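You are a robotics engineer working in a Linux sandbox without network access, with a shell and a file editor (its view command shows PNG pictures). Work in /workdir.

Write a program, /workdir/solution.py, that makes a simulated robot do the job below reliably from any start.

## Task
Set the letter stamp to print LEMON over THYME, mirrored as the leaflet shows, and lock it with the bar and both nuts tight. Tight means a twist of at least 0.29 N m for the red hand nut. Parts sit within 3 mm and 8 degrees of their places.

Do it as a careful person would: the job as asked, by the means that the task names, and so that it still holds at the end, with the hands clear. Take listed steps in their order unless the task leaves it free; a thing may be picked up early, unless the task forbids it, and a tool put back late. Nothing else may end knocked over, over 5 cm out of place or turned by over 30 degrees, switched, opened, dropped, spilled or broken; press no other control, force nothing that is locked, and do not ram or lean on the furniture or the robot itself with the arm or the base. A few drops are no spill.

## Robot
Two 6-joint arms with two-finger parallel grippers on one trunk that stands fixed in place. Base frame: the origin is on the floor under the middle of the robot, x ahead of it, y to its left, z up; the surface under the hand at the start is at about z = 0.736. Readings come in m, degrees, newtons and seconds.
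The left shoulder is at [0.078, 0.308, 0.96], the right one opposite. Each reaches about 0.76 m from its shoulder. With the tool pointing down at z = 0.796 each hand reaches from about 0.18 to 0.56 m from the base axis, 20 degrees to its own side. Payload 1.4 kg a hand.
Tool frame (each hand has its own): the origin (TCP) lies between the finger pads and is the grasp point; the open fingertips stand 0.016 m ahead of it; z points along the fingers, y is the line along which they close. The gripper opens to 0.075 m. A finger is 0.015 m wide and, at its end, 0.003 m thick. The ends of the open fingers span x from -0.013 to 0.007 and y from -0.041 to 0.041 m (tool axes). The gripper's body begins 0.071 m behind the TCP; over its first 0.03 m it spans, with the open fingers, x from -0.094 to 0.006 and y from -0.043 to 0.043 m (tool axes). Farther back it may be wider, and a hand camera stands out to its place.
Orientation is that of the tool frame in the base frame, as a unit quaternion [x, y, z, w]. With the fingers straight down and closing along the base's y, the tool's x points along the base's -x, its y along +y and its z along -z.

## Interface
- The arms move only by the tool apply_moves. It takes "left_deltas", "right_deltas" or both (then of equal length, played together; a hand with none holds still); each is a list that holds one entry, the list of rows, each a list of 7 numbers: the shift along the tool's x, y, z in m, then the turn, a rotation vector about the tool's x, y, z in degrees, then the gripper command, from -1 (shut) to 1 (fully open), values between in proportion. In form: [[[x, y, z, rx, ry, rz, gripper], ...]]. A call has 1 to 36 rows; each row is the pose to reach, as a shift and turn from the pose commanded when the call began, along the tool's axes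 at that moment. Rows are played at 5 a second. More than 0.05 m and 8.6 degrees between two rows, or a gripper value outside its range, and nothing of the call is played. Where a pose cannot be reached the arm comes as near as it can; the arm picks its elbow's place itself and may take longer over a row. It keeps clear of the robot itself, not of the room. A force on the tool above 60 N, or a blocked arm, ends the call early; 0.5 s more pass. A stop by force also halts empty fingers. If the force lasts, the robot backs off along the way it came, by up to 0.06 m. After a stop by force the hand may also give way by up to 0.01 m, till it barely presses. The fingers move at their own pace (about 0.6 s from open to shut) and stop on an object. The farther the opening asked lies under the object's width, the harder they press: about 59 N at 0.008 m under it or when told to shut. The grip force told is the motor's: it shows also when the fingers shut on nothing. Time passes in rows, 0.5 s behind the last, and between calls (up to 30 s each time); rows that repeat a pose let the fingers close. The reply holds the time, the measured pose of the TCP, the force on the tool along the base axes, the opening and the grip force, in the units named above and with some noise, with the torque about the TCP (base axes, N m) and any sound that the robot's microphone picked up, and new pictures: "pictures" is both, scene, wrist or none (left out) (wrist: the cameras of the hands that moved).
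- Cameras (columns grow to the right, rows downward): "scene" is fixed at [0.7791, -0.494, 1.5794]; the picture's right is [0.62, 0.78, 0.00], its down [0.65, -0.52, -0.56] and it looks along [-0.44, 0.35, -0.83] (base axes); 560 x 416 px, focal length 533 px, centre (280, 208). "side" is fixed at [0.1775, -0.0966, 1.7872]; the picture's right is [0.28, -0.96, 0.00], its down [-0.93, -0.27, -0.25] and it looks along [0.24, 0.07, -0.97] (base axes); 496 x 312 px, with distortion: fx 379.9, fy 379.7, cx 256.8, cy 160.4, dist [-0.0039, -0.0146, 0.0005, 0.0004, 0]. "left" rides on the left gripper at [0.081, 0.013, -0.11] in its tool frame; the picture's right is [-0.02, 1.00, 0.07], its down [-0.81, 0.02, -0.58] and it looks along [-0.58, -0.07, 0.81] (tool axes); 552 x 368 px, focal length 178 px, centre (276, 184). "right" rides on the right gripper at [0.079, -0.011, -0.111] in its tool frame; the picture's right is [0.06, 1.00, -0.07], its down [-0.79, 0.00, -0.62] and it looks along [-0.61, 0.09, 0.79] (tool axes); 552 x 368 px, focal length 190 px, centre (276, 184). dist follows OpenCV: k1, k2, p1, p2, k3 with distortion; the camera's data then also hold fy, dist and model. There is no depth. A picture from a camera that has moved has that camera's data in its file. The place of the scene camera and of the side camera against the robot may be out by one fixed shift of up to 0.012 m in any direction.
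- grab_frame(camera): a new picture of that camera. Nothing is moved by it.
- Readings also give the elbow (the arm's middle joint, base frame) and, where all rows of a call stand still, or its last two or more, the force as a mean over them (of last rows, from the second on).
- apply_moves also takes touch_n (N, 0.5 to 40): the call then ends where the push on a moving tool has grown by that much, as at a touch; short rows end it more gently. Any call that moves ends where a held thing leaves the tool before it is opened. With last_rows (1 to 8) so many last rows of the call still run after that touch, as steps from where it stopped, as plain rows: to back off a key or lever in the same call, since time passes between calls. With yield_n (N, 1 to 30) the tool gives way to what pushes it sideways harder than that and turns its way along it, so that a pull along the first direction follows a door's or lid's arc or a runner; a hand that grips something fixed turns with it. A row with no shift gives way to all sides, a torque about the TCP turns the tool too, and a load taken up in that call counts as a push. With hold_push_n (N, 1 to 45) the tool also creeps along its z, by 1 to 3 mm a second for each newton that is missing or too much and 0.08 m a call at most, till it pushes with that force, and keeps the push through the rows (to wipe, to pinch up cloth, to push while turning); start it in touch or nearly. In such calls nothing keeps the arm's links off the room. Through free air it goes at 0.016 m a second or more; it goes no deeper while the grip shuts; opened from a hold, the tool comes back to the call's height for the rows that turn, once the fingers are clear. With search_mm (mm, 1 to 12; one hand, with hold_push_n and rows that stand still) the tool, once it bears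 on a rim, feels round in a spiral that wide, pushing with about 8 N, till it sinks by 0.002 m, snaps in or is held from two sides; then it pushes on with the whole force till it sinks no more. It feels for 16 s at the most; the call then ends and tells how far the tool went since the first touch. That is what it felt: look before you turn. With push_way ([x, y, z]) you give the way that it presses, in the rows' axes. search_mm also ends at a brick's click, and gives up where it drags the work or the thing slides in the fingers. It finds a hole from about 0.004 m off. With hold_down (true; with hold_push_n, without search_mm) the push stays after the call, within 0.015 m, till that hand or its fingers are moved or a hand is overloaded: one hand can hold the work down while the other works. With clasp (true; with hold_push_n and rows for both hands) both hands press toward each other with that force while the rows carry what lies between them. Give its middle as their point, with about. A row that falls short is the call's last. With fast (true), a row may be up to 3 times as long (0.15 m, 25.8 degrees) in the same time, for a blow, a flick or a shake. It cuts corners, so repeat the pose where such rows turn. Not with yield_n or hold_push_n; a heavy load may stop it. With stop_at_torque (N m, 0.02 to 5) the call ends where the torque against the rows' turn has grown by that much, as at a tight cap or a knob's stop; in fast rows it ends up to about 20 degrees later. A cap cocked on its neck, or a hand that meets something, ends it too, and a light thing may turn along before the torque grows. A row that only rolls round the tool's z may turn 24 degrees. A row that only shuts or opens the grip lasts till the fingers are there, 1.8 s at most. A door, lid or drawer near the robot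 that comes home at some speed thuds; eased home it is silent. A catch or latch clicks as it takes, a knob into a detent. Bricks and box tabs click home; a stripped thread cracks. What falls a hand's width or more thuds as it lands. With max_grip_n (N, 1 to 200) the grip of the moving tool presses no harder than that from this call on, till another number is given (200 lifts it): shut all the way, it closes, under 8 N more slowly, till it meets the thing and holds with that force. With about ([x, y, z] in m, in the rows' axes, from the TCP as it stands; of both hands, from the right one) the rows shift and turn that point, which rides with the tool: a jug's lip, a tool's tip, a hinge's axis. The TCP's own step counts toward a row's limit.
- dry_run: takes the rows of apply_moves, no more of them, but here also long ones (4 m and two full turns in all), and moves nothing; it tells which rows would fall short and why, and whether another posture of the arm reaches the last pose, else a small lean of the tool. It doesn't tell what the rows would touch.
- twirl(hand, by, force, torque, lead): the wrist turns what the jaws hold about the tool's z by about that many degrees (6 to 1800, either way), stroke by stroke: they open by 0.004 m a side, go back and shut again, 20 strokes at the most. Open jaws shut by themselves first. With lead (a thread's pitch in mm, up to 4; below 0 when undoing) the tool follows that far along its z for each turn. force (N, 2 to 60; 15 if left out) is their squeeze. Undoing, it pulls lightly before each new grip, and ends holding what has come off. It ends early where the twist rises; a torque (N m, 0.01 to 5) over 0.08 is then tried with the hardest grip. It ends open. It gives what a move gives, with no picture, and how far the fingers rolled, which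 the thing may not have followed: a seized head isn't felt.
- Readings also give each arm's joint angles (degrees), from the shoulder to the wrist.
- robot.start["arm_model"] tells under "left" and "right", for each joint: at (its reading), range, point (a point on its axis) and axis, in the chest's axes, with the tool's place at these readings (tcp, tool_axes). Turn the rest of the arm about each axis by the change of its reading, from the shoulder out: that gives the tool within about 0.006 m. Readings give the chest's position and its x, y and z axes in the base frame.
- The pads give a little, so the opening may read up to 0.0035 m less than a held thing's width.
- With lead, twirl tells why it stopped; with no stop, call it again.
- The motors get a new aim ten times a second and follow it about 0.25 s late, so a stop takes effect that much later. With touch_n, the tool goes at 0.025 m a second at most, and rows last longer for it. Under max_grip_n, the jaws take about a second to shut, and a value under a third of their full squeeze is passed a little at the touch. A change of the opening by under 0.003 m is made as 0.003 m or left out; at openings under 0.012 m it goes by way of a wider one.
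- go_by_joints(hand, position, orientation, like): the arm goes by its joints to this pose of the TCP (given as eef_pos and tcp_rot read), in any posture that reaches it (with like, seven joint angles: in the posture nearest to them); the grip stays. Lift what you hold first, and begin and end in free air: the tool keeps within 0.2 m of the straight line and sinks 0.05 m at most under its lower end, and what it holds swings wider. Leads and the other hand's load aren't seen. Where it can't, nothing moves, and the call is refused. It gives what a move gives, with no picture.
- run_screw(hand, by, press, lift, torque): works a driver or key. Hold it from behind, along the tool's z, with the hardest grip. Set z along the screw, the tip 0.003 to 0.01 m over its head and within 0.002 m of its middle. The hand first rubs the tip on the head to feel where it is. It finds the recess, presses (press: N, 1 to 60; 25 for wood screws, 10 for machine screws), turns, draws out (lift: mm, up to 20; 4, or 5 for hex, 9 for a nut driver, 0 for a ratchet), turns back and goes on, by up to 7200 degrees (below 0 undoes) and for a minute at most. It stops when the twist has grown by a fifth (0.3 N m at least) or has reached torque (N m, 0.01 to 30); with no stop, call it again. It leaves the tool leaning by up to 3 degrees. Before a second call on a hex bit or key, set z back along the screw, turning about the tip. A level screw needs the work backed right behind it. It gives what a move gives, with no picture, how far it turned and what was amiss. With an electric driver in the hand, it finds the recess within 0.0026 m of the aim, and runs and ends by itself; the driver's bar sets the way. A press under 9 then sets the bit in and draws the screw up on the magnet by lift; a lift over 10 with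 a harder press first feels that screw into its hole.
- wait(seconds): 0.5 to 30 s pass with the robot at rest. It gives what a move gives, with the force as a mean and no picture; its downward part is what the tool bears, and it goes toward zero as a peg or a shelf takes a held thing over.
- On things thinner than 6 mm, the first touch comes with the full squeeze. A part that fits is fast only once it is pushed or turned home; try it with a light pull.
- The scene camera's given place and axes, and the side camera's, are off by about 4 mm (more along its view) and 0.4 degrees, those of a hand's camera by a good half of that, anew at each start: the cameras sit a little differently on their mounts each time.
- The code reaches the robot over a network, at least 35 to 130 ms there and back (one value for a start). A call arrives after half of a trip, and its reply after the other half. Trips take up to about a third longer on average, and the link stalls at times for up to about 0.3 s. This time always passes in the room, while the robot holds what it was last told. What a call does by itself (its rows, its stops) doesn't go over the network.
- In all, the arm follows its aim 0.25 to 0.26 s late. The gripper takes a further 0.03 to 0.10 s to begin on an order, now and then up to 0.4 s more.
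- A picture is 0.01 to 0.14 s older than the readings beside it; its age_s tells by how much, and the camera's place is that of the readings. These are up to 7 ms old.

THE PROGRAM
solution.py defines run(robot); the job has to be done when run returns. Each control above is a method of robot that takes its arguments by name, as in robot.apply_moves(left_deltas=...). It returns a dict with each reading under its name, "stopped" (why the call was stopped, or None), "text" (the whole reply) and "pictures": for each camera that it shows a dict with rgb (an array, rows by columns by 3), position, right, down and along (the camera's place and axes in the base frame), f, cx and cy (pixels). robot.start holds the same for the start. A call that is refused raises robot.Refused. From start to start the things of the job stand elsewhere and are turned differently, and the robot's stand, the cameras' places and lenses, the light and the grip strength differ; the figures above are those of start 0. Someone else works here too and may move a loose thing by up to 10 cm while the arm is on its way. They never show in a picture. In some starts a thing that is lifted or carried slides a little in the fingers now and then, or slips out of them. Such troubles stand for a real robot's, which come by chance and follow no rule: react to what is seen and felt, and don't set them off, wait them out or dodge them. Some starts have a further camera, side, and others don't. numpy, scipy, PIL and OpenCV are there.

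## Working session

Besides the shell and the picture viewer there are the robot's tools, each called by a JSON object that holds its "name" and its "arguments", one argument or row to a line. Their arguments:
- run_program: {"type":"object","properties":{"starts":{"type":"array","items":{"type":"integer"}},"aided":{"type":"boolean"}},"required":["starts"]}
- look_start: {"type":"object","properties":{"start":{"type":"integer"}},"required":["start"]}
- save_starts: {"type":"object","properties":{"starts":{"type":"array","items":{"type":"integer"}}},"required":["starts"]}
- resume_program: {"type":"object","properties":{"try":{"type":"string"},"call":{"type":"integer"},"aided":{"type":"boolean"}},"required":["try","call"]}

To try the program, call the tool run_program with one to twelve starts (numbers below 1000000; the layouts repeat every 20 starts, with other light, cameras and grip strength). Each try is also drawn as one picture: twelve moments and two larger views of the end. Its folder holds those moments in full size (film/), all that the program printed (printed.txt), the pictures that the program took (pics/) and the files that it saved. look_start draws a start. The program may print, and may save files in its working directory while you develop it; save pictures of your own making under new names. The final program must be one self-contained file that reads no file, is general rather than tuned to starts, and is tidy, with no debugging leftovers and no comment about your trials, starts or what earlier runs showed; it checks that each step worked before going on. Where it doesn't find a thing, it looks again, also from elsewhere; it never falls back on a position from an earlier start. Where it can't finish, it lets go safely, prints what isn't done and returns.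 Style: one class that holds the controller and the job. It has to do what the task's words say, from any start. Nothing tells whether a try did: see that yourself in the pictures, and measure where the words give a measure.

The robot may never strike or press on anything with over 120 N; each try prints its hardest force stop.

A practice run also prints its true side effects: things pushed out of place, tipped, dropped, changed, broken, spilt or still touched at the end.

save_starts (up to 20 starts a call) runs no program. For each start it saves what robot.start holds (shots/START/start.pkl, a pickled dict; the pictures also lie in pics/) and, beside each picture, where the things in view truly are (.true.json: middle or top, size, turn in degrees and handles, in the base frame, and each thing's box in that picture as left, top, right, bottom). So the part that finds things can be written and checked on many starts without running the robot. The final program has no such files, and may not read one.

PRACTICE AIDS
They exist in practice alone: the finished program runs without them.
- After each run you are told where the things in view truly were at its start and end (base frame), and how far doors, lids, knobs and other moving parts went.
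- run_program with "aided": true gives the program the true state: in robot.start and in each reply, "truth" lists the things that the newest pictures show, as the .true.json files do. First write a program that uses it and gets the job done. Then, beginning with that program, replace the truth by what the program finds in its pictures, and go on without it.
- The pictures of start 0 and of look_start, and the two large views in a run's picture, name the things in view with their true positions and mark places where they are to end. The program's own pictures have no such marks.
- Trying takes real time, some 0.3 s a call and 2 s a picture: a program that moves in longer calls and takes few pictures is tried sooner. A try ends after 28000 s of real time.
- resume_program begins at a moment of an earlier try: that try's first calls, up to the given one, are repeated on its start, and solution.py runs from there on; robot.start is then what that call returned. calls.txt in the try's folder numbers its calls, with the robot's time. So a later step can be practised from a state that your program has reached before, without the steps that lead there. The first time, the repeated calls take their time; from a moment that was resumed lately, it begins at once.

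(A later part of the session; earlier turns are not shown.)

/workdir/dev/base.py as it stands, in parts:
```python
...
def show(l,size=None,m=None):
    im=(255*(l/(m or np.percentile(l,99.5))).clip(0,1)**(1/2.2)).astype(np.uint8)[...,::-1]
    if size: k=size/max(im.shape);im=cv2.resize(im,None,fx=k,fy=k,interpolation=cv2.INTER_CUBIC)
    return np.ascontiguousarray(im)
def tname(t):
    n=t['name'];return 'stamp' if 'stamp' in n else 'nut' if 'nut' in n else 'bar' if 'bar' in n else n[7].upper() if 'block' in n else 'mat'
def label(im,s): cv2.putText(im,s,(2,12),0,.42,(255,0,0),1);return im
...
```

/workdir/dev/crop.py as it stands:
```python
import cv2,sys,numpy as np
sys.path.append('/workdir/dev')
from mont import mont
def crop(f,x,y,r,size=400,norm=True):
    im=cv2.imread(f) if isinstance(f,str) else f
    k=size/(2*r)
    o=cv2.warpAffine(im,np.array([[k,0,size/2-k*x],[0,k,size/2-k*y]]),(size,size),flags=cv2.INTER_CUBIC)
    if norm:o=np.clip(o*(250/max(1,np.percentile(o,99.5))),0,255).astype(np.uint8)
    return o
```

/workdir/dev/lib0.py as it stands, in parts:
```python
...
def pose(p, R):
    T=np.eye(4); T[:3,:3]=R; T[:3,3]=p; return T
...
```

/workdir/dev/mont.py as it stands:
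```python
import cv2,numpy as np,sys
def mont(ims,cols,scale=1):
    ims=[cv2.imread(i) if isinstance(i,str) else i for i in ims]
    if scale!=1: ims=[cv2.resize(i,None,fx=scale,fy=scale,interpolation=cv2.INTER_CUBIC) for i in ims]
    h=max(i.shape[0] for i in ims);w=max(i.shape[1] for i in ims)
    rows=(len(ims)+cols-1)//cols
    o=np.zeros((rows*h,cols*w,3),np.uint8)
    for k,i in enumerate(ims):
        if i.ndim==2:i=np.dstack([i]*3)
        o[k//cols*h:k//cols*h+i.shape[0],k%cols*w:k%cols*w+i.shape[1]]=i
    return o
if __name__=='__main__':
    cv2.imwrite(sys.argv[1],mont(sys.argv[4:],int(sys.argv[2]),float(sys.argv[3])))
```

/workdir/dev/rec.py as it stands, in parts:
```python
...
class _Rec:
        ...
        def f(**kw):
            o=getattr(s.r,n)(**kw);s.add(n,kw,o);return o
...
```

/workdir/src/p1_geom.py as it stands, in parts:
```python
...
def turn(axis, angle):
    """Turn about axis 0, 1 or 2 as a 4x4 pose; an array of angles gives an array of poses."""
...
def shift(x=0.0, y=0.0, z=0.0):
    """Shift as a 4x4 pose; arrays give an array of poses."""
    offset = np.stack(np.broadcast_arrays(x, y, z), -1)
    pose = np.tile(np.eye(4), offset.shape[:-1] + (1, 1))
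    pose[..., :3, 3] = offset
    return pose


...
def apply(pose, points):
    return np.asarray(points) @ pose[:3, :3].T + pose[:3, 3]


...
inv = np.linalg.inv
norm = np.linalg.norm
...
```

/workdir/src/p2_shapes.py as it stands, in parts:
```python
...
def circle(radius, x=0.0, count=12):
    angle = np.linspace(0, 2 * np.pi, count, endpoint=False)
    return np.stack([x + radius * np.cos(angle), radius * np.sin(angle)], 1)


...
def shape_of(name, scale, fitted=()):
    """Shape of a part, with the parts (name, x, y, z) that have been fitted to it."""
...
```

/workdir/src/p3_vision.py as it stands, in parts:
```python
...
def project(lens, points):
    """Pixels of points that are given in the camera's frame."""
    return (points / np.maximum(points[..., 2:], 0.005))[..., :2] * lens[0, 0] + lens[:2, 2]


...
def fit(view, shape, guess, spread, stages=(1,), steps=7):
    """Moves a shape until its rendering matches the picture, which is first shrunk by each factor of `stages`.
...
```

```bash
cd /workdir && cat src/p4_plan.py src/p5_job.py
```

```text
# ---------------------------------------------------------------- arm errors and planning

# How far the readings may be off: six joint zeros, sag of four joints (degrees), the camera's mount (mm, degrees).
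ERROR_SPREAD = np.array([2, 2, 2, 3, 3, 3, 0.7, 0.7, 0.7, 0.7, 2.5, 2.5, 2.5, 0.25, 0.25, 0.25])
JOINT_FRICTION = np.array([0.03, 0.3, 0.0, 0.45, 0.5, 0.57])
VECTOR_UNIT = np.array([MM, MM, MM, 1, 1, 1])


def joint_error(errors, joints):
    """True less read joint angles: a fixed part, and a part that grows with the lever of the arm's weight."""
    q = np.radians(np.moveaxis(joints, -1, 0))
    tool, forearm = -np.sin(q[1] + q[2] + q[3]), np.sin(q[1] + q[2])
    levers = [0 * tool, np.sin(q[1]) + 0.5 * forearm + 0.2 * tool - 1.2, forearm + 0.4 * tool - 1, tool, np.cos(q[4]), 0 * tool]
    return errors[:6] + np.stack(levers, -1) * np.pad(errors[6:10], 1)


def grid(*axes):
    return [axis.ravel() for axis in np.meshgrid(*axes, indexing="ij")]


def strain(joints):
    """Cost of a posture: it grows near the joints' ends and with a straight elbow, and is infinite beyond."""
    room = np.minimum(joints - JOINT_LOW, JOINT_HIGH - joints) / [10, 10, 30, 6, 20, 12]
    return np.where((room > 0).all(-1), (np.maximum(1 - room, 0)**2).sum(-1), np.inf)


def box_points(low, high, step):
    """Points on the faces of a box."""
    points = np.stack(grid(*(np.linspace(a, b, int((b - a) / step) + 2) for a, b in zip(low, high))), 1)
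    return points[((points == low) | (points == high)).any(1)]


def gripper_points(opening, camera):
    """Points on the fingers, the body and the camera of a hand, in its tool frame."""
    parts = [box_points((-0.094, -0.047, -0.1), (0.012, 0.047, -0.066), 0.02), box_points(camera - 0.015, camera + 0.015, 0.02)]
    for side in (-1, 1):
        tip, pad, root = finger_corners(side, opening).reshape(3, 4, 3)
        rings = np.concatenate([np.linspace(tip, pad, 3, endpoint=False), np.linspace(pad, root, 8)])
        parts += [rings.reshape(-1, 3), (rings[:, :2] + rings[:, 2:]).reshape(-1, 3) / 2]
    return np.concatenate(parts)


def lowest(poses, points):
    """Height of the lowest of the points that ride with each pose."""
    return (poses[..., 2, :3] @ points.T).min(-1) + poses[..., 2, 3]


# ---------------------------------------------------------------- the controller and the job

OPEN, SHUT = 0.075, 0.0
ROUGH_TABLE_HEIGHT = 0.736
TRUNK_FRONT = 0.17
PARK = {hand: shift(0.28, 1.4 * ARM_BASE[hand][1], 0.94) @ DOWN for hand in HANDS}


class StampSetter:
    def __init__(self, robot):
        self.robot, self.reply = robot, robot.start
        self.table, self.scale = ROUGH_TABLE_HEIGHT, 1.0
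        self.things, self.arms = [], {}
        for hand in HANDS:
            mount = inv(self.read_pose(hand)) @ camera_pose(robot.grab_frame(camera=hand)["pictures"][hand])
            self.arms[hand] = SimpleNamespace(aim=self.read_pose(hand), opening=OPEN, given_mount=mount, parked=False,
                                              errors=np.zeros(len(ERROR_SPREAD)), load=None)

    # ------------------------------------------------------------ readings

    def read_pose(self, hand):
        pose = shift(*self.reply[hand + "_eef_pos"])
        pose[:3, :3] = Rotation.from_quat(self.reply[hand + "_tcp_rot"]).as_matrix()
        return pose

    def true_pose(self, hand, joints):
        return forward(hand, joints + joint_error(self.arms[hand].errors, joints))

    def tool(self, hand):
        return self.true_pose(hand, inverse(hand, self.read_pose(hand)))

    def joints_for(self, hand, poses):
        joints, errors = inverse(hand, poses), self.arms[hand].errors
        return joints - joint_error(errors, joints - errors[:6])

    def mount(self, hand):
        arm = self.arms[hand]
        return arm.given_mount @ from_vector(arm.errors[10:] * VECTOR_UNIT)

    def look(self, hand):
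        view = make_view(self.robot.grab_frame(camera=hand)["pictures"][hand], self.tool(hand) @ self.mount(hand))
        hide_gripper(view, self.mount(hand), self.reply[hand + "_opening"])
        view.hand, view.joints = hand, inverse(hand, self.read_pose(hand))
        return view

    # ------------------------------------------------------------ moving

    def play(self, hand, joints, **options):
        """Runs through rows of joint angles; False if the robot ended them early."""
        arm = self.arms[hand]
        poses = forward(hand, np.clip(joints, JOINT_LOW - 4, JOINT_HIGH + 4))
        for first in range(0, len(poses), 36):
            part = poses[first:first + 36]
            rows = [[*row, 2 * arm.opening / OPEN - 1] for row in to_vector(inv(arm.aim) @ part).tolist()]
            self.reply = self.robot.apply_moves(**{hand + "_deltas": [rows]}, fast=True, **options)
            arm.aim, arm.parked = part[-1], False
            if self.reply["stopped"] or "out of reach" in self.reply["text"]:
                arm.aim = self.read_pose(hand)
                return False
        return True

    def travel(self, hand, goal, pace=1.0):
        """Goes by the joints to a pose in free air, sinking no lower than the straight line would."""
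        other = HANDS[hand == "left"]
        if goal is not PARK[hand]:
            self.park(other)
        begin, end = inverse(hand, self.arms[hand].aim), self.joints_for(hand, goal)
        for count in range(2, 80):
            share = (1 - np.cos(np.linspace(0, np.pi, count + 1))) / 2
            poses = self.true_pose(hand, begin + share[:, None] * (end - begin))
            poses[:, 2, 3] = np.maximum(poses[:, 2, 3], poses[0, 2, 3] + share * (poses[-1, 2, 3] - poses[0, 2, 3]))
            steps = to_vector(inv(poses[:-1]) @ poses[1:])
            if max(norm(steps[:, :3], axis=1).max() / 0.05, norm(steps[:, 3:], axis=1).max() / 22) < pace * min(count / 6, 1):
                break
        return self.play(hand, self.joints_for(hand, np.concatenate([poses[1:], poses[-1:]])))

    def park(self, hand):
        if not self.arms[hand].parked:
            self.arms[hand].parked = self.travel(hand, PARK[hand])

    def viewpoint(self, hand, spot, distance, floor, roll=None):
        """Cost and pose of the best look at a spot, with no part of the hand under `floor` and near the given roll."""
        if roll is None:
            roll = -inverse(hand, self.arms[hand].aim)[5]
        tilts, rolls, ahead, aside = grid(range(0, 61, 10), range(-100, 101, 20), (5, 15, 25), range(-45, 46, 15))
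        poses = turn(2, heading(spot - ARM_BASE[hand])) @ turn(1, -tilts) @ turn(2, rolls) @ DOWN
        camera = self.mount(hand)[:3, 3]
        rays = (poses @ turn(1, -ahead) @ turn(0, aside))[:, :3, 2]
        poses[:, :3, 3] = spot - poses[:, :3, :3] @ camera
        away = (floor - lowest(poses, gripper_points(OPEN, camera))) / np.maximum(-rays[:, 2], 1e-3)
        away = np.maximum(away, distance)
        poses[:, :3, 3] -= rays * away[:, None]
        cost = (5 * away + 5 * (1 + rays[:, 2]) + abs(rolls - roll) / 120 + (aside / 60)**2 + ((ahead - 15) / 25)**2
                + 0.2 * strain(self.joints_for(hand, poses)))
        cost[(poses[:, 0, 3] < TRUNK_FRONT + 0.1) | (poses[:, 0, 3] > self.far_limit)] = np.inf
        return cost.min(), poses[cost.argmin()]

    # ------------------------------------------------------------ the first look round

    def spot_stamp(self):
        """Rough pose of the stamp: the one on which the cameras agree best."""
        shape, found = shape_of("stamp", 1.0), []
        for camera in self.robot.start["pictures"]:
            if camera in HANDS:
                view = self.look(camera)
            else:
                picture = self.robot.grab_frame(camera=camera)["pictures"][camera]
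                view = make_view(picture, camera_pose(picture))
            poses = shift(0.5, 0, self.table) @ turn(2, np.arange(-180, 0, 10))
            for likeness, guess in seek(view, shape, poses, self.table + PLATE * MM, 0.36, 0.003, 3):
                match = fit(view, shape, guess, [15, 15, 15, 3, 3, 10])
                found.append((likeness * (0.3 + match.score) * match.seen, guess))
        support = [sum(score for score, other in found if norm(other[:3, 3] - pose[:3, 3]) < 0.04) + own for own, pose in found]
        return found[np.argmax(support)][1] if max(support, default=0) > 0.7 else None

    def survey(self, stamp):
        """Pictures of the table round the stamp, from many postures of both arms."""
        views, (x, y) = [], stamp[:2, 3]
        for hand in HANDS:
            side = np.sign(ARM_BASE[hand][1])
            across = np.linspace(np.clip(y + side * 0.42, -0.48, 0.48), side * 0.04, 4)
            spots = ([(x - 0.14, y, 0) for y in across] + [(x, y, side * roll) for roll in (-80, 0, 80)]
                     + [(x + 0.1, y, side * 70) for y in across[::-1]] + [(x - 0.02, y, side * -60) for y in across[1:]])
            for *spot, roll in spots:
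                cost, pose = self.viewpoint(hand, np.array([*spot, self.table + PLATE * MM]), 0.19, self.table + 0.11, roll)
                if np.isfinite(cost):
                    self.travel(hand, pose)
                    views.append(self.look(hand))
            self.park(hand)
        return views

    def place_of(self, sighting):
        """Pose of what a picture showed, by the present knowledge of the arm's errors and the parts' scale."""
        local = sighting.local.copy()
        local[:3, 3] *= self.scale / sighting.scale
        return sighting.view.pose @ local

    def calibrate(self, views, groups):
        """Finds the arms' errors, the table's height and the parts' scale with which the sightings of each thing agree."""
        sightings = [sighting for group in groups for sighting in group]
        owner = np.repeat(np.arange(len(groups)), [len(group) for group in groups])
        local = np.array([sighting.local for sighting in sightings])
        joints = np.array([sighting.view.joints for sighting in sightings])
        hands = np.array([sighting.view.hand for sighting in sightings])
        scales = np.array([sighting.scale for sighting in sightings])
        noise = np.diag(np.square([0.8, 0.8, 0.8, 0.25, 0.25, 0.25]))
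        weights = np.array([inv(np.linalg.cholesky(inv(sighting.firmness + 1e-4 * np.eye(6)) + noise)) for sighting in sightings])
        yaws = np.array([heading(self.place_of(sighting)[:, 0]) for sighting in sightings])
        periods = np.array([60 if sighting.name == "nut" else 180 for sighting in sightings])
        places = np.array([[*self.place_of(group[0])[:2, 3] / MM, 0, heading(self.place_of(group[0])[:, 0])] for group in groups])
        flips = np.round((yaws - places[owner, 3]) / periods) * periods
        lifts = np.array([0.3 if group[0].name == "stamp" else 2.0 for group in groups])

        def adopt(values):
            for hand, errors in zip(HANDS, values[2:34].reshape(2, -1)):
                self.arms[hand].errors = errors * ERROR_SPREAD
            self.table, self.scale = values[0] * MM, values[1] / 100
            return values[34:].reshape(-1, 4)

        def misfits(values):
            x, y, lift, yaw = adopt(values)[owner].T
            seen = local.copy()
            seen[:, :3, 3] *= (self.scale / scales)[:, None]
            for hand in HANDS:
                seen[hands == hand] = self.true_pose(hand, joints[hands == hand]) @ self.mount(hand) @ seen[hands == hand]
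            error = to_vector(shift(-x * MM, -y * MM, -self.table - lift * MM) @ seen @ turn(2, -yaw - flips)) / VECTOR_UNIT
            return np.einsum("nij,nj->ni", weights, error)

        def residuals(values, tolerance):
            error = misfits(values)
            error /= (1 + (error**2).sum(1, keepdims=True) / tolerance**2)**0.42
            return np.concatenate([error.ravel(), [(values[1] - 100) / 5], values[2:34], values[36::4] / lifts])

        values = np.concatenate([[self.table / MM, self.scale * 100], *(self.arms[hand].errors / ERROR_SPREAD for hand in HANDS),
                                 places.ravel()])
        for tolerance in (10, 3):
            values = least_squares(residuals, values, args=(tolerance,), max_nfev=20, ftol=1e-4).x
        note("calib", len(sightings), np.percentile(norm(misfits(values), axis=1), [50, 90]), self.table * 1000, self.scale * 100)
        adopt(values)
        for view in views:
            view.pose = self.true_pose(view.hand, view.joints) @ self.mount(view.hand)

    def sight_stamp_roughly(self, view, stamp):
        """The stamp in a picture whose own pose is still off by centimetres and degrees."""
        shape = shape_of("stamp", self.scale)
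        found = [item for rise in np.arange(-0.03, 0.04, 0.012) for item in seek(
            view, shape, shift(z=rise) @ stamp @ turn(2, [-7, 0, 7]), stamp[2, 3] + rise + PLATE * MM, 0.09, 0.003)]
        likeness, guess = max(found, key=lambda item: item[0], default=(0, stamp))
        if likeness < 0.5:
            return []
        match = fit(view, shape, guess, [15, 15, 15, 4, 4, 10], (2, 1))
        local = inv(view.pose) @ match.pose
        return [SimpleNamespace(name="stamp", view=view, scale=self.scale, local=local, **vars(match))] * bool(match.score > 0.7)

    def group(self, sightings, tolerance):
        """Sightings that show one and the same thing, the clearest first."""
        groups = []
        for sighting in sorted(sightings, key=lambda sighting: -sighting.score):
            gaps = [norm((self.place_of(sighting) - self.place_of(group[0]))[:2, 3]) if group[0].name == sighting.name
                    else np.inf for group in groups]
            if min(gaps, default=np.inf) < tolerance:
                groups[np.argmin(gaps)].append(sighting)
            else:
                groups.append([sighting])
        return groups

    def take_stock(self, views, stamp):
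        sightings = [sighting for view in views for sighting in self.sight_stamp_roughly(view, stamp)]
        self.calibrate(views, [max(self.group(sightings, 0.06), key=len)])
        for view, kind in product(views, ("block", "nut", "bar")):
            for sighting in sight(view, kind, np.array([*view.pose[:2, 3], self.table]), 0.26, self.scale):
                sighting.local = inv(view.pose) @ sighting.pose
                sightings.append(sighting)
        for tolerance in (0.02, 0.01):
            self.calibrate(views, [group for group in self.group(sightings, tolerance) if len(group) > 2])
        self.groups = self.group(sightings, 0.008)

    def work(self):
        for hand in HANDS:
            self.park(hand)
        stamp = self.spot_stamp()
        self.far_limit = stamp[0, 3] + 0.06
        self.rough, self.views = stamp, self.survey(stamp)
        self.take_stock(self.views, stamp)


def run(robot):
    StampSetter(robot).work()
```

```bash
cd /workdir && cat dev/mk.sh dev/rec.py dev/base.py dev/par.sh
```

```text
#!/bin/sh
cd /workdir; cat src/p*.py "$@" dev/rec.py > solution.py; python -m py_compile solution.py && wc -l solution.py


# ---- development recorder
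import pickle as _pk, traceback as _tb, time as _time, zlib as _zl
_run=run
class _Rec:
    def __init__(s,r): s.r=r;s.start=r.start;s.Refused=r.Refused;s.log=[];s.add('start',{},r.start)
    def add(s,n,kw,o):
        o=dict(o);o['pictures']={c:dict(p,rgb=_zl.crc32(np.ascontiguousarray(p['rgb']).tobytes())) for c,p in (o.get('pictures') or {}).items()};s.log.append((n,kw,o))
    def __getattr__(s,n):
        def f(**kw):
            o=getattr(s.r,n)(**kw);s.add(n,kw,o);return o
        return f
_notes=[]
def note(*a):
    _notes.append(f"[{len(_R.log)-1} p{sum(bool(l[2]['pictures']) for l in _R.log)-1} {[l[2]['t'] for l in _R.log if 't' in l[2]][-1]:.0f}s] "+' '.join(str(np.round(x,2).tolist()) if isinstance(x,(float,np.ndarray,np.floating)) else str(x) for x in a))
def run(robot):
    global _R
    _R=_Rec(robot);t0=_time.process_time()
    try: _run(_R)
    except Exception: _notes.append(_tb.format_exc());print(_notes[-1][-400:])
    finally:
        note('cpu',_time.process_time()-t0)
        _pk.dump(_R.log,open('log.pkl','wb'));open('notes.txt','w').write('\n'.join(_notes)+'\n')
import os;os.environ['OMP_NUM_THREADS']='1';os.environ['OPENBLAS_NUM_THREADS']='1'
import glob,pickle,sys,time
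for _f in sorted(glob.glob('/workdir/src/p*.py')): exec(compile(open(_f).read(),_f,'exec'))
sys.path.append('/workdir/dev')
from mont import mont
from crop import crop
cv2.setNumThreads(1)
np.set_printoptions(precision=2,suppress=True,linewidth=200)
def meas(o,h):
    T=shift(*o[h+'_eef_pos']);T[:3,:3]=Rotation.from_quat(o[h+'_tcp_rot']).as_matrix();return T
def show(l,size=None,m=None):
    im=(255*(l/(m or np.percentile(l,99.5))).clip(0,1)**(1/2.2)).astype(np.uint8)[...,::-1]
    if size: k=size/max(im.shape);im=cv2.resize(im,None,fx=k,fy=k,interpolation=cv2.INTER_CUBIC)
    return np.ascontiguousarray(im)
def tname(t):
    n=t['name'];return 'stamp' if 'stamp' in n else 'nut' if 'nut' in n else 'bar' if 'bar' in n else n[7].upper() if 'block' in n else 'mat'
def label(im,s): cv2.putText(im,s,(2,12),0,.42,(255,0,0),1);return im
class End(BaseException): pass
class Replay:
    class Refused(Exception): pass
    def __init__(s,d,stop=None):
        s.d=d if '/' in d else '/workdir/runs/'+d;s.log=pickle.load(open(s.d+'/log.pkl','rb'))[:stop];s.k=0;s.np=-1;s.N=sorted({int(os.path.basename(f).split('_')[0]) for f in glob.glob(s.d+'/pics/*.png')});s.start=s.next('start',{})
    def next(s,n,kw):
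        if s.k>=len(s.log): raise End('log ended')
        m,k,o=s.log[s.k]
        if m!=n or set(k)!=set(kw) or k.get('camera')!=kw.get('camera'): raise End(f'diverged at {s.k}: {m} {list(k)} vs {n} {list(kw)}')
        s.k+=1;o=dict(o)
        if o['pictures']:
            s.np+=1;o['pictures']={c:dict(p,rgb=cv2.imread(f'{s.d}/pics/{s.N[s.np]:03d}_{c}.png')[...,::-1]) for c,p in o['pictures'].items()}
        return o
    def __getattr__(s,n): return lambda **kw:s.next(n,kw)
QUIET=False
def note(*a):
    if not QUIET: print(*[np.round(x,2).tolist() if isinstance(x,(float,np.ndarray,np.floating)) else x for x in a])
#!/bin/sh
# par.sh script args... : one process per arg, two at a time
s=$1; shift; cd /workdir; printf '%s\n' "$@" | xargs -P2 -I{} sh -c "python $s {} > dev/o_{}.txt 2>&1"; for a in "$@"; do cat dev/o_$a.txt; rm dev/o_$a.txt; done
```

View /workdir/start0/pics/000_scene.png

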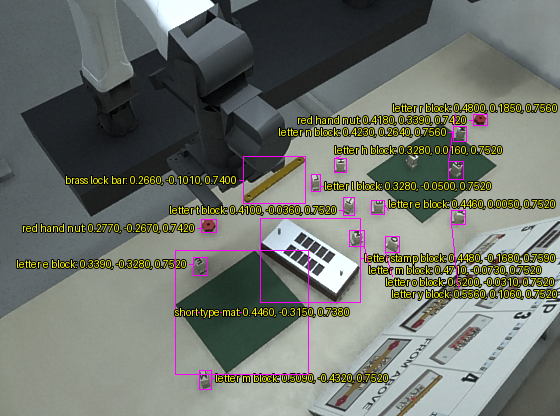

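```bash
cd /workdir && cat dev/t10.py dev/t12.py dev/lay.py dev/truth.py dev/mont.py dev/crop.py; cat shots/0/pics/000_scene.true.json | head -c 2500
```

```text
exec(open('/workdir/dev/base.py').read())
for d in sys.argv[1:]:
    t0=time.time();R=Replay(d);J=StampSetter(R)
    try: J.work()
    except End as e: print(e)
    T={}
    for n,kw,o in R.log:
        for t in o.get('truth',[]):
            if tname(t)!='mat': T[(tname(t),*t['centre'])]=t
    st=[t for t in T.values() if tname(t)=='stamp'][0]
    print(d,'true table',st['foot_top_z'][0],'scale',round(st['size'][0]/.18,3),'cpu',round(time.time()-t0));line=''
    for g in sorted(J.groups,key=lambda g:-sum(s.score for s in g))[:26]:
        P=np.median([J.place_of(s)[:3,3] for s in g],0);t=min(T.values(),key=lambda t:norm(P[:2]-t['centre'][:2]));e=(P-[*t['centre'][:2],t['foot_top_z'][0]])*1000
        line+=f"{g[0].name}x{len(g)} {g[0].score:.2f} "+(f"({'' if tname(t)==g[0].name else '!'+tname(t)}{norm(e[:2]):.0f},{e[2]:.0f})" if norm(e)<20 else f"FALSE@{P[0]:.2f}")+'| '
    print(line)
    pickle.dump((J.views,J.table,J.scale,J.groups,list(T.values())),open(f'dev/sv_{d.split("start")[1]}.pkl','wb'))
exec(open('/workdir/dev/base.py').read())
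ims=[];OUT=[]
for s in(1,13,14,17,3,6):
    V,z,sc,G,T=pickle.load(open(f'dev/sv_{s}.pkl','rb'));J=StampSetter(Replay(f'014_start{s}'));J.scale=sc
    ts=[t for t in T if tname(t)=='stamp'][0];st=[g for g in G if g[0].name=='stamp'][0][0];off=J.place_of(st)[:2,3]-ts['centre'][:2]
    S=[]
    for g in G:
        for k in g:
            P=J.place_of(k)[:2,3]-off;t=min(T,key=lambda t:norm(P-t['centre'][:2]))
            if norm(P-t['centre'][:2])<.012 and tname(t)==k.name and not t['tilt'] and k.score>.7:
                y=heading(J.place_of(k)[:,0]);k.true=shift(*t['centre'][:2],t['foot_top_z'][0])@turn(2,y+wrap(t['yaw']-y,60 if k.name=='nut' else 180));S.append(k)
    J.scale=ts['size'][0]/.18
    for h in HANDS:
        K=[k for k in S if k.view.hand==h and k.name not in('nut','bar')];q=np.array([k.view.joints for k in K]);L=np.array([k.local for k in K]);L[:,:3,3]*=J.scale/np.array([k.scale for k in K])[:,None];TT=np.array([k.true for k in K])
        W=np.array([inv(np.linalg.cholesky(inv(k.firmness+1e-4*np.eye(6))+np.diag(np.square([.8,.8,.8,.25,.25,.4])))) for k in K])
        def err(v):
            J.arms[h].errors=v*ERROR_SPREAD;P=J.true_pose(h,q)@J.mount(h)@L
            return np.c_[(P-TT)[:,:3,3]/MM,to_vector(P@inv(TT))[:,3:]]
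        def f(v):
            e=np.einsum('nij,nj->ni',W,err(v));e/=(1+(e**2).sum(1,keepdims=True)/16)**.3;return np.r_[e.ravel(),v*np.r_[[1]*6,[.4]*4,[1]*6]]
        r=least_squares(f,np.zeros(16));e=err(r.x);m=np.array([k.name=='stamp' for k in K])
        print(s,h[0],J.arms[h].errors.round(1),'| stamp',np.median(abs(e[m]),0).round(1),'blk',np.median(e[~m],0)[2].round(1),np.median(abs(e[~m]),0)[[0,1,2,5]].round(1))
        vs=[v for v in V if v.hand==h]
        for v in vs: v.pose=J.true_pose(h,v.joints)@J.mount(h);v.clear=np.ones_like(v.clear);hide_gripper(v,J.mount(h),.075)
        im=show(np.max([v.light for v in vs],0),m=.3)
        for c in cv2.findContours(1-v.clear,cv2.RETR_LIST,cv2.CHAIN_APPROX_NONE)[0]: cv2.polylines(im,[c],True,(0,0,255))
        ims.append(im[140:,70:480])
    OUT+=[(k.view,k.name,J.scale,k.true) for k in S]
    pickle.dump((V,ts['foot_top_z'][0],J.scale,T),open(f'dev/tv_{s}.pkl','wb'))
pickle.dump(OUT,open('dev/known.pkl','wb'))
cv2.imwrite('dev/a.png',mont(ims,4))
import sys;sys.path.append('/workdir/dev')
from truth import things
from mont import mont
import numpy as np,cv2
ims=[]
for s in range(20):
    im=np.full((250,400,3),255,np.uint8)
    P=lambda p:(int(200-p[1]*333),int(260-p[0]*333))
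    for b in(.3,-.3): cv2.circle(im,P((.06,b)),int(.486*333),(200,200,200),1);cv2.circle(im,P((.06,b)),3,(0,0,0),1)
    for t in sorted(things(s),key=lambda t:-t['size'][0]):
        a=np.radians(t['yaw']);R=np.array([[np.cos(a),-np.sin(a)],[np.sin(a),np.cos(a)]])
        c=np.array([P(R@(np.array(k)*t['size'][:2])/2+t['centre'][:2]) for k in((1,1),(1,-1),(-1,-1),(-1,1))])
        n=t['name'];col=(170,230,170) if 'mat' in n else (0,0,255) if 'nut' in n else (0,190,230) if 'bar' in n else (150,150,150) if 'stamp' in n else (255,0,0)
        cv2.fillPoly(im,[c],col)
        if len(n)==14 and 'letter' in n: cv2.putText(im,n[7].upper()+('*' if t['tilt'] else ''),tuple(np.add(P(t['centre']),(4,0)).tolist()),0,.35,(0,0,0))
    cv2.putText(im,str(s),(5,20),0,.6,(0,0,0));cv2.rectangle(im,(0,0),(399,249),(0,0,0))
    ims.append(im)
cv2.imwrite('dev/a.png',mont(ims,4))
import json,glob,numpy as np
def things(s):
    out=[]
    for f in sorted(glob.glob(f'/workdir/shots/{s}/pics/*.true.json')):
        for t in json.load(open(f))['things']:
            if not any(o['name']==t['name'] and o.get('centre')==t.get('centre') for o in out): out.append(t)
    return out
if __name__=='__main__':
    for s in range(20):
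        T=things(s)
        L=[]
        for t in sorted(T,key=lambda t:t['name']):
            n=t['name'].replace('letter ','').replace(' block','').replace('red hand ','').replace('brass lock ','')
            if 'mat' in n: continue
            c=t['centre']
            L.append(f"{n}({c[0]*1000:.0f},{c[1]*1000:.0f}"+(f",{t['yaw']:.0f}" if len(n)>1 and n!='nut' else '')+(f",T{t['tilt']}" if t['tilt'] else '')+")")
        print(s,' '.join(L))
        print('   ',sorted({(tuple(t['size'])) for t in T}),min(t['foot_top_z'][0] for t in T),{k for t in T for k in t}-{'name','centre','size','yaw','tilt','foot_top_z','box'})
import cv2,numpy as np,sys
def mont(ims,cols,scale=1):
    ims=[cv2.imread(i) if isinstance(i,str) else i for i in ims]
    if scale!=1: ims=[cv2.resize(i,None,fx=scale,fy=scale,interpolation=cv2.INTER_CUBIC) for i in ims]
    h=max(i.shape[0] for i in ims);w=max(i.shape[1] for i in ims)
    rows=(len(ims)+cols-1)//cols
    o=np.zeros((rows*h,cols*w,3),np.uint8)
    for k,i in enumerate(ims):
        if i.ndim==2:i=np.dstack([i]*3)
        o[k//cols*h:k//cols*h+i.shape[0],k%cols*w:k%cols*w+i.shape[1]]=i
    return o
if __name__=='__main__':
    cv2.imwrite(sys.argv[1],mont(sys.argv[4:],int(sys.argv[2]),float(sys.argv[3])))
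import cv2,sys,numpy as np
sys.path.append('/workdir/dev')
from mont import mont
def crop(f,x,y,r,size=400,norm=True):
    im=cv2.imread(f) if isinstance(f,str) else f
    k=size/(2*r)
    o=cv2.warpAffine(im,np.array([[k,0,size/2-k*x],[0,k,size/2-k*y]]),(size,size),flags=cv2.INTER_CUBIC)
    if norm:o=np.clip(o*(250/max(1,np.percentile(o,99.5))),0,255).astype(np.uint8)
    return o
{"time_s": 0.0, "things": [{"name": "letter stamp block", "centre": [0.448, -0.168, 0.759], "size": [0.167, 0.074, 0.045], "yaw": 13.0, "tilt": 0, "foot_top_z": [0.736, 0.782], "box": [260, 218, 360, 302]}, {"name": "letter l block", "centre": [0.328, -0.05, 0.752], "size": [0.013, 0.022, 0.031], "yaw": 63.0, "tilt": 0, "foot_top_z": [0.736, 0.767], "box": [311, 174, 320, 191]}, {"name": "letter e block", "centre": [0.446, 0.005, 0.752], "size": [0.013, 0.022, 0.031], "yaw": -38.0, "tilt": 0, "foot_top_z": [0.736, 0.767], "box": [371, 200, 384, 214]}, {"name": "letter m block", "centre": [0.471, -0.073, 0.752], "size": [0.013, 0.022, 0.031], "yaw": 161.0, "tilt": 0, "foot_top_z": [0.736, 0.767], "box": [349, 230, 364, 246]}, {"name": "letter o block", "centre": [0.52, -0.031, 0.752], "size": [0.013, 0.022, 0.031], "yaw": 110.0, "tilt": 0, "foot_top_z": [0.736, 0.767], "box": [385, 236, 399, 252]}, {"name": "letter n block", "centre": [0.423, 0.264, 0.756], "size": [0.013, 0.022, 0.031], "yaw": 131.0, "tilt": 0, "foot_top_z": [0.74, 0.771], "box": [453, 126, 466, 141]}, {"name": "letter t block", "centre": [0.41, -0.036, 0.752], "size": [0.013, 0.022, 0.031], "yaw": -160.0, "tilt": 0, "foot_top_z": [0.736, 0.767], "box": [343, 197, 354, 215]}, {"name": "letter h block", "centre": [0.328, 0.016, 0.752], "size": [0.013, 0.022, 0.031], "yaw": -36.0, "tilt": 0, "foot_top_z": [0.736, 0.767], "box":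 [334, 158, 346, 172]}, {"name": "letter y block", "centre": [0.556, 0.106, 0.752], "size": [0.013, 0.022, 0.031], "yaw": -44.0, "tilt": 0, "foot_top_z": [0.736, 0.767], "box": [451, 210, 465, 224]}, {"name": "letter m block", "centre": [0.509, -0.432, 0.752], "size": [0.013, 0.022, 0.031], "yaw": -114.0, "tilt": 0, "foot_top_z": [0.736, 0.767], "box": [199, 370, 211, 389]}, {"name": "letter e block", "centre": [0.339, -0.328, 0.752], "size": [0.013, 0.022, 0.031], "yaw": 88.0, "tilt": 0, "foot_top_z": [0.736, 0.767], "box": [193, 257, 207, 275]}, {"name": "brass lock bar", "centre": [0.266, -0.101, 0.74], "size": [0.156, 0.015, 0.007], "yaw": -86.0, "tilt": 0, "foot_top_z": [0.736, 0.744], "box": [243, 156, 305, 203]}, {"name": "red hand nut", "centre": [0.418, 0.339, 0.742], "size": [0.023, 0.023, 0.012], "yaw": 141.0, "tilt": 0, "foot_top_z": [0.736, 0.748], "box": [473, 114, 487, 125]}, {"name": "red hand nut", "centre": [0.277, -0.267, 0.742], "size": [0.023, 0.023, 0.012], "yaw": 25.0, "tilt": 0, "foot_top_z": [0.736, 0.748], "box": [201, 219, 216, 232]}, {"name"
```

```bash
cd /workdir && python dev/lay.py
```

```text
(no output)
```

View /workdir/dev/a.png

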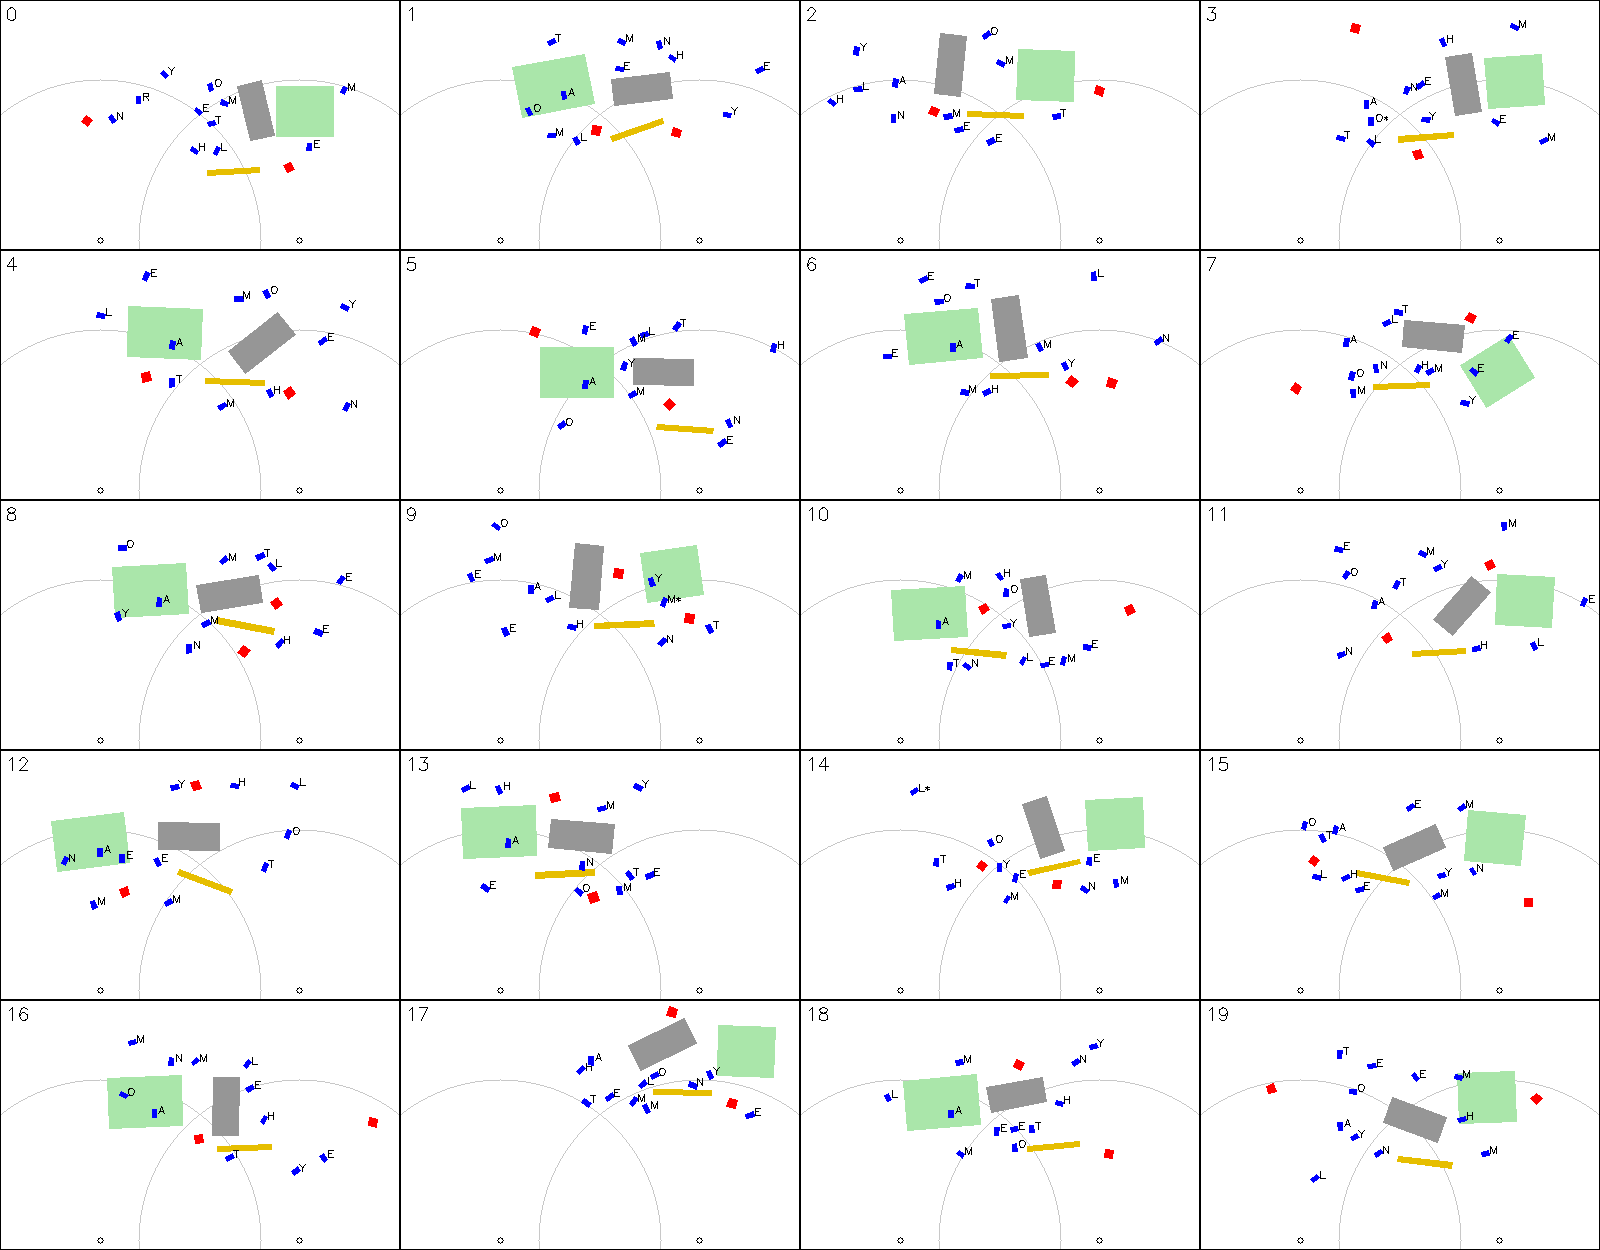

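```bash
cd /workdir && cat dev/t6.py; cat > dev/t13.py <<'EOF'
exec(open('/workdir/dev/base.py').read())
K=pickle.load(open('dev/known.pkl','rb'))
from collections import Counter
print(Counter(k[1] for k in K))
ims=[]
for v,n,sc,T in sorted([k for k in K if k[1]=='nut'],key=lambda k:norm(k[0].pose[:3,3]-k[3][:3,3]))[:8]:
    r=fit(v,shape_of(n,sc),T,[6,6,.3,.3,.3,10]);ims+=[label(show(r.debug[0],150),f'{r.score:.2f} {r.detail:.2f}'),show(r.debug[1],150)]
L=pickle.load(open('runs/010_start0/log.pkl','rb'));print(type(L),len(L),L[5].keys() if isinstance(L[5],dict) else L[5][:2])
cv2.imwrite('dev/a.png',mont(ims,8))
EOF
python dev/t13.py
```

```text
exec(open('/workdir/dev/base.py').read())
D=[]
for p,c,l,sc,T,s in pickle.load(open('dev/blocks.pkl','rb')):
    if s>.55: v=make_view(p,camera_pose(p));v.clear=c;D.append([v,l,sc,T])
def ev(only=None,upd=False):
    shape_of.cache_clear();S=[]
    for d in D:
        if only and d[1] not in only: continue
        r=fit(d[0],shape_of(d[1],d[2]),d[3],[8,8,8,2,2,10],3);S.append(np.log(1-r.score))
        if upd:d[3]=r.pose
    return np.mean(S)
P=dict(sx=4.4,sy=5.8,w=2.,e=.8,foot=8.,stem=31.,a=13.6,b=15.5,E=.6,M=-.2,Y=0,A=-.3,R=.6,R2=0,O=1.,L=1.)
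def setp():
    global LETTER_SPAN,STROKE_WIDTH,STROKE_END,FOOT,STEM,STEM_SIZE
    LETTER_SPAN=(P['sx'],P['sy']);STROKE_WIDTH=P['w'];STROKE_END=P['e'];FOOT=P['foot'];STEM=P['stem'];STEM_SIZE=(P['a'],P['b'])
    STROKES['E'][1][1]=(P['E'],0);STROKES['M'][0][2]=(0,P['M']);STROKES['Y'][0][1]=STROKES['Y'][1][0]=(0,P['Y']);a=P['A'];STROKES['A'][1]=[(-(1-a)/2,a),((1-a)/2,a)]
    STROKES['R'][0][2]=(P['R'],1);STROKES['R'][0][4]=(P['R'],0);STROKES['R'][1][0]=(P['R2'],0);c=circle(1.)[np.arange(13)%12];STROKES['O']=[np.sign(c)*abs(c)**P['O']];STROKES['L'][0][2]=(P['L'],-1)
for it in range(3):
    for k,d in dict(sx=.25,sy=.3,w=.4,e=.4,foot=1,stem=.6,a=.5,b=.5,E=.2,M=.2,Y=.15,A=.15,R=.2,R2=.2,O=.2,L=.15).items():
        only=k[0] if k[0].isupper() else None;x=P[k];f=[]
        for m in(-1,0,1): P[k]=x+m*d;setp();f.append(ev(only))
        P[k]=round(float(x+d*np.clip((f[0]-f[2])/2/max(f[0]+f[2]-2*f[1],1e-4),-1.5,1.5)),2);setp()
    print(P,1-np.exp(ev(upd=True)))
Counter({'stamp': 93, 'M': 76, 'E': 52, 'bar': 47, 'A': 39, 'Y': 34, 'L': 31, 'T': 31, 'N': 27, 'H': 27, 'O': 22, 'nut': 20, 'R': 7})
<class 'list'> 41 dict_keys(['stopped', 'text', 't', 'left_eef_pos', 'left_tcp_rot', 'left_ft_force', 'left_torque', 'left_opening', 'left_grasp_force', 'left_joint angles', 'left_elbow', 'right_eef_pos', 'right_tcp_rot', 'right_ft_force', 'right_torque', 'right_opening', 'right_grasp_force', 'right_joint angles', 'right_elbow', "left joints allow a turn about the tool's z of", 'chest position', 'chest axes', 'truth', 'pictures', 'tag', 'hand', 'cmd'])
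```

View /workdir/dev/a.png

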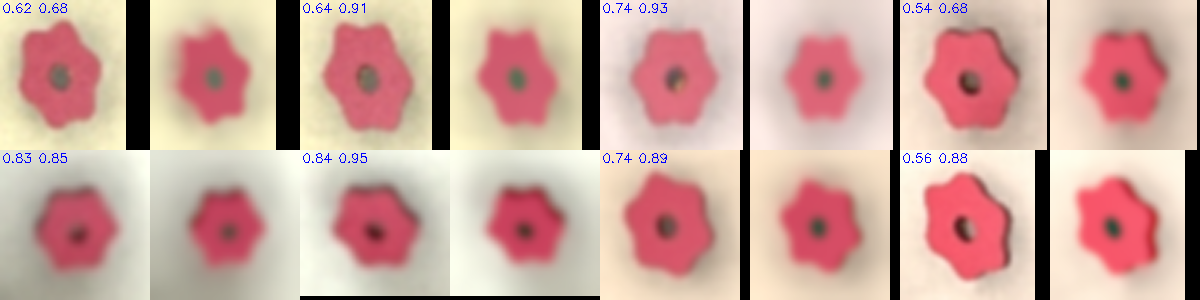

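```bash
cd /workdir && cat > dev/t14.py <<'EOF'
exec(open('/workdir/dev/base.py').read())
# all truth-anchored views of nuts and bars
D={'nut':[],'bar':[]}
for s in(1,13,14,17,3,6):
    V,z,sc,T=pickle.load(open(f'dev/tv_{s}.pkl','rb'))
    for t in T:
        if tname(t) in D:
            P=shift(*t['centre'][:2],t['foot_top_z'][0])@turn(2,t['yaw'])
            for v in V:
                c=apply(inv(v.pose),P[:3,3]);u=project(v.lens,c).astype(int)
                if norm(c)<.24 and 20<u[0]<530 and 20<u[1]<348 and v.clear[u[1]-15:u[1]+15,u[0]-15:u[0]+15].all(): D[tname(t)].append([v,sc,P])
print({k:len(v) for k,v in D.items()})
P=dict(R=13.5,d=2.3,p=1.,h=3.5,low=0.,hub=8,L=168,W=16.4,H=8,c=3.,bh=3.5)
old=layers_of
def layers_of(n):
    if n=='nut':
        lob=P['R']-P['d']*(1-((1-np.cos(np.arange(36)*np.pi/3))/2)**P['p'])
        return [([circle(P['hub'])],0,max(P['low'],.01),'red'),([circle(lob,count=36)],max(P['low'],.01),13,'red'),([circle(P['h'])],13,13,'hole')]
    L,W,c=P['L']/2,P['W']/2,P['c'];o=np.array([(L,W-c),(L-c,W),(c-L,W),(-L,W-c)]);o=np.r_[o,-o]
    return [([o],0,P['H'],'brass'),([circle(P['bh'],x) for x in(-72,72)],P['H'],P['H'],'hole')]
def ev(n,upd=False):
    shape_of.cache_clear();S=[]
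    for d in D[n]:
        r=fit(d[0],shape_of(n,d[1]),d[2],[8,8,.1,.1,.1,10],(1,),7 if upd else 2);S.append(np.log(1-r.score))
        if upd:d[2]=r.pose;d[3:]=[r]
    return np.mean(S)
ev('nut',1);ev('bar',1)
for it in range(3):
    for n,ds in(('nut',dict(R=.3,d=.4,p=.3,h=.4,low=2.5)),('bar',dict(L=1.5,W=.4,H=1,c=1.5,bh=.4))):
        for k,d in ds.items():
            x=P[k];f=[]
            for m in(-1,0,1): P[k]=x+m*d;f.append(ev(n))
            P[k]=round(float(x+d*np.clip((f[0]-f[2])/2/max(f[0]+f[2]-2*f[1],1e-4),-1.5,1.5)),2)
    print(P,1-np.exp(ev('nut',True)),1-np.exp(ev('bar',True)))
ims=[]
for d in D['nut'][::3][:8]: r=d[3];ims+=[label(show(r.debug[0],150),f'{r.score:.2f} {r.detail:.2f}'),show(r.debug[1],150)]
a=mont(ims,8);ims=[]
for d in D['bar'][::7][:4]: r=d[3];ims+=[label(show(r.debug[0],300),f'{r.score:.2f} {r.detail:.2f}'),show(r.debug[1],300)]
cv2.imwrite('dev/a.png',mont([a,mont(ims,4)],1))
EOF
time python dev/t14.py
```

```text
{'nut': 4, 'bar': 6}
{'R': 13.95, 'd': 2.42, 'p': 1.02, 'h': 3.54, 'low': 3.75, 'hub': 8, 'L': 167.75, 'W': 16.27, 'H': 7.87, 'c': 3.08, 'bh': 3.56} 0.8699218367433733 0.8930234978717242
{'R': 14.03, 'd': 2.49, 'p': 1.0, 'h': 3.54, 'low': 3.3, 'hub': 8, 'L': 167.72, 'W': 16.22, 'H': 7.93, 'c': 2.99, 'bh': 3.56} 0.9205770322884398 0.9109809756404261
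{'R': 14.04, 'd': 2.54, 'p': 1.0, 'h': 3.51, 'low': 3.15, 'hub': 8, 'L': 167.62, 'W': 16.2, 'H': 8.0, 'c': 2.94, 'bh': 3.55} 0.9284933942269806 0.9157431093533828
real	0m11.103s
user	0m10.745s
sys	0m0.245s
```

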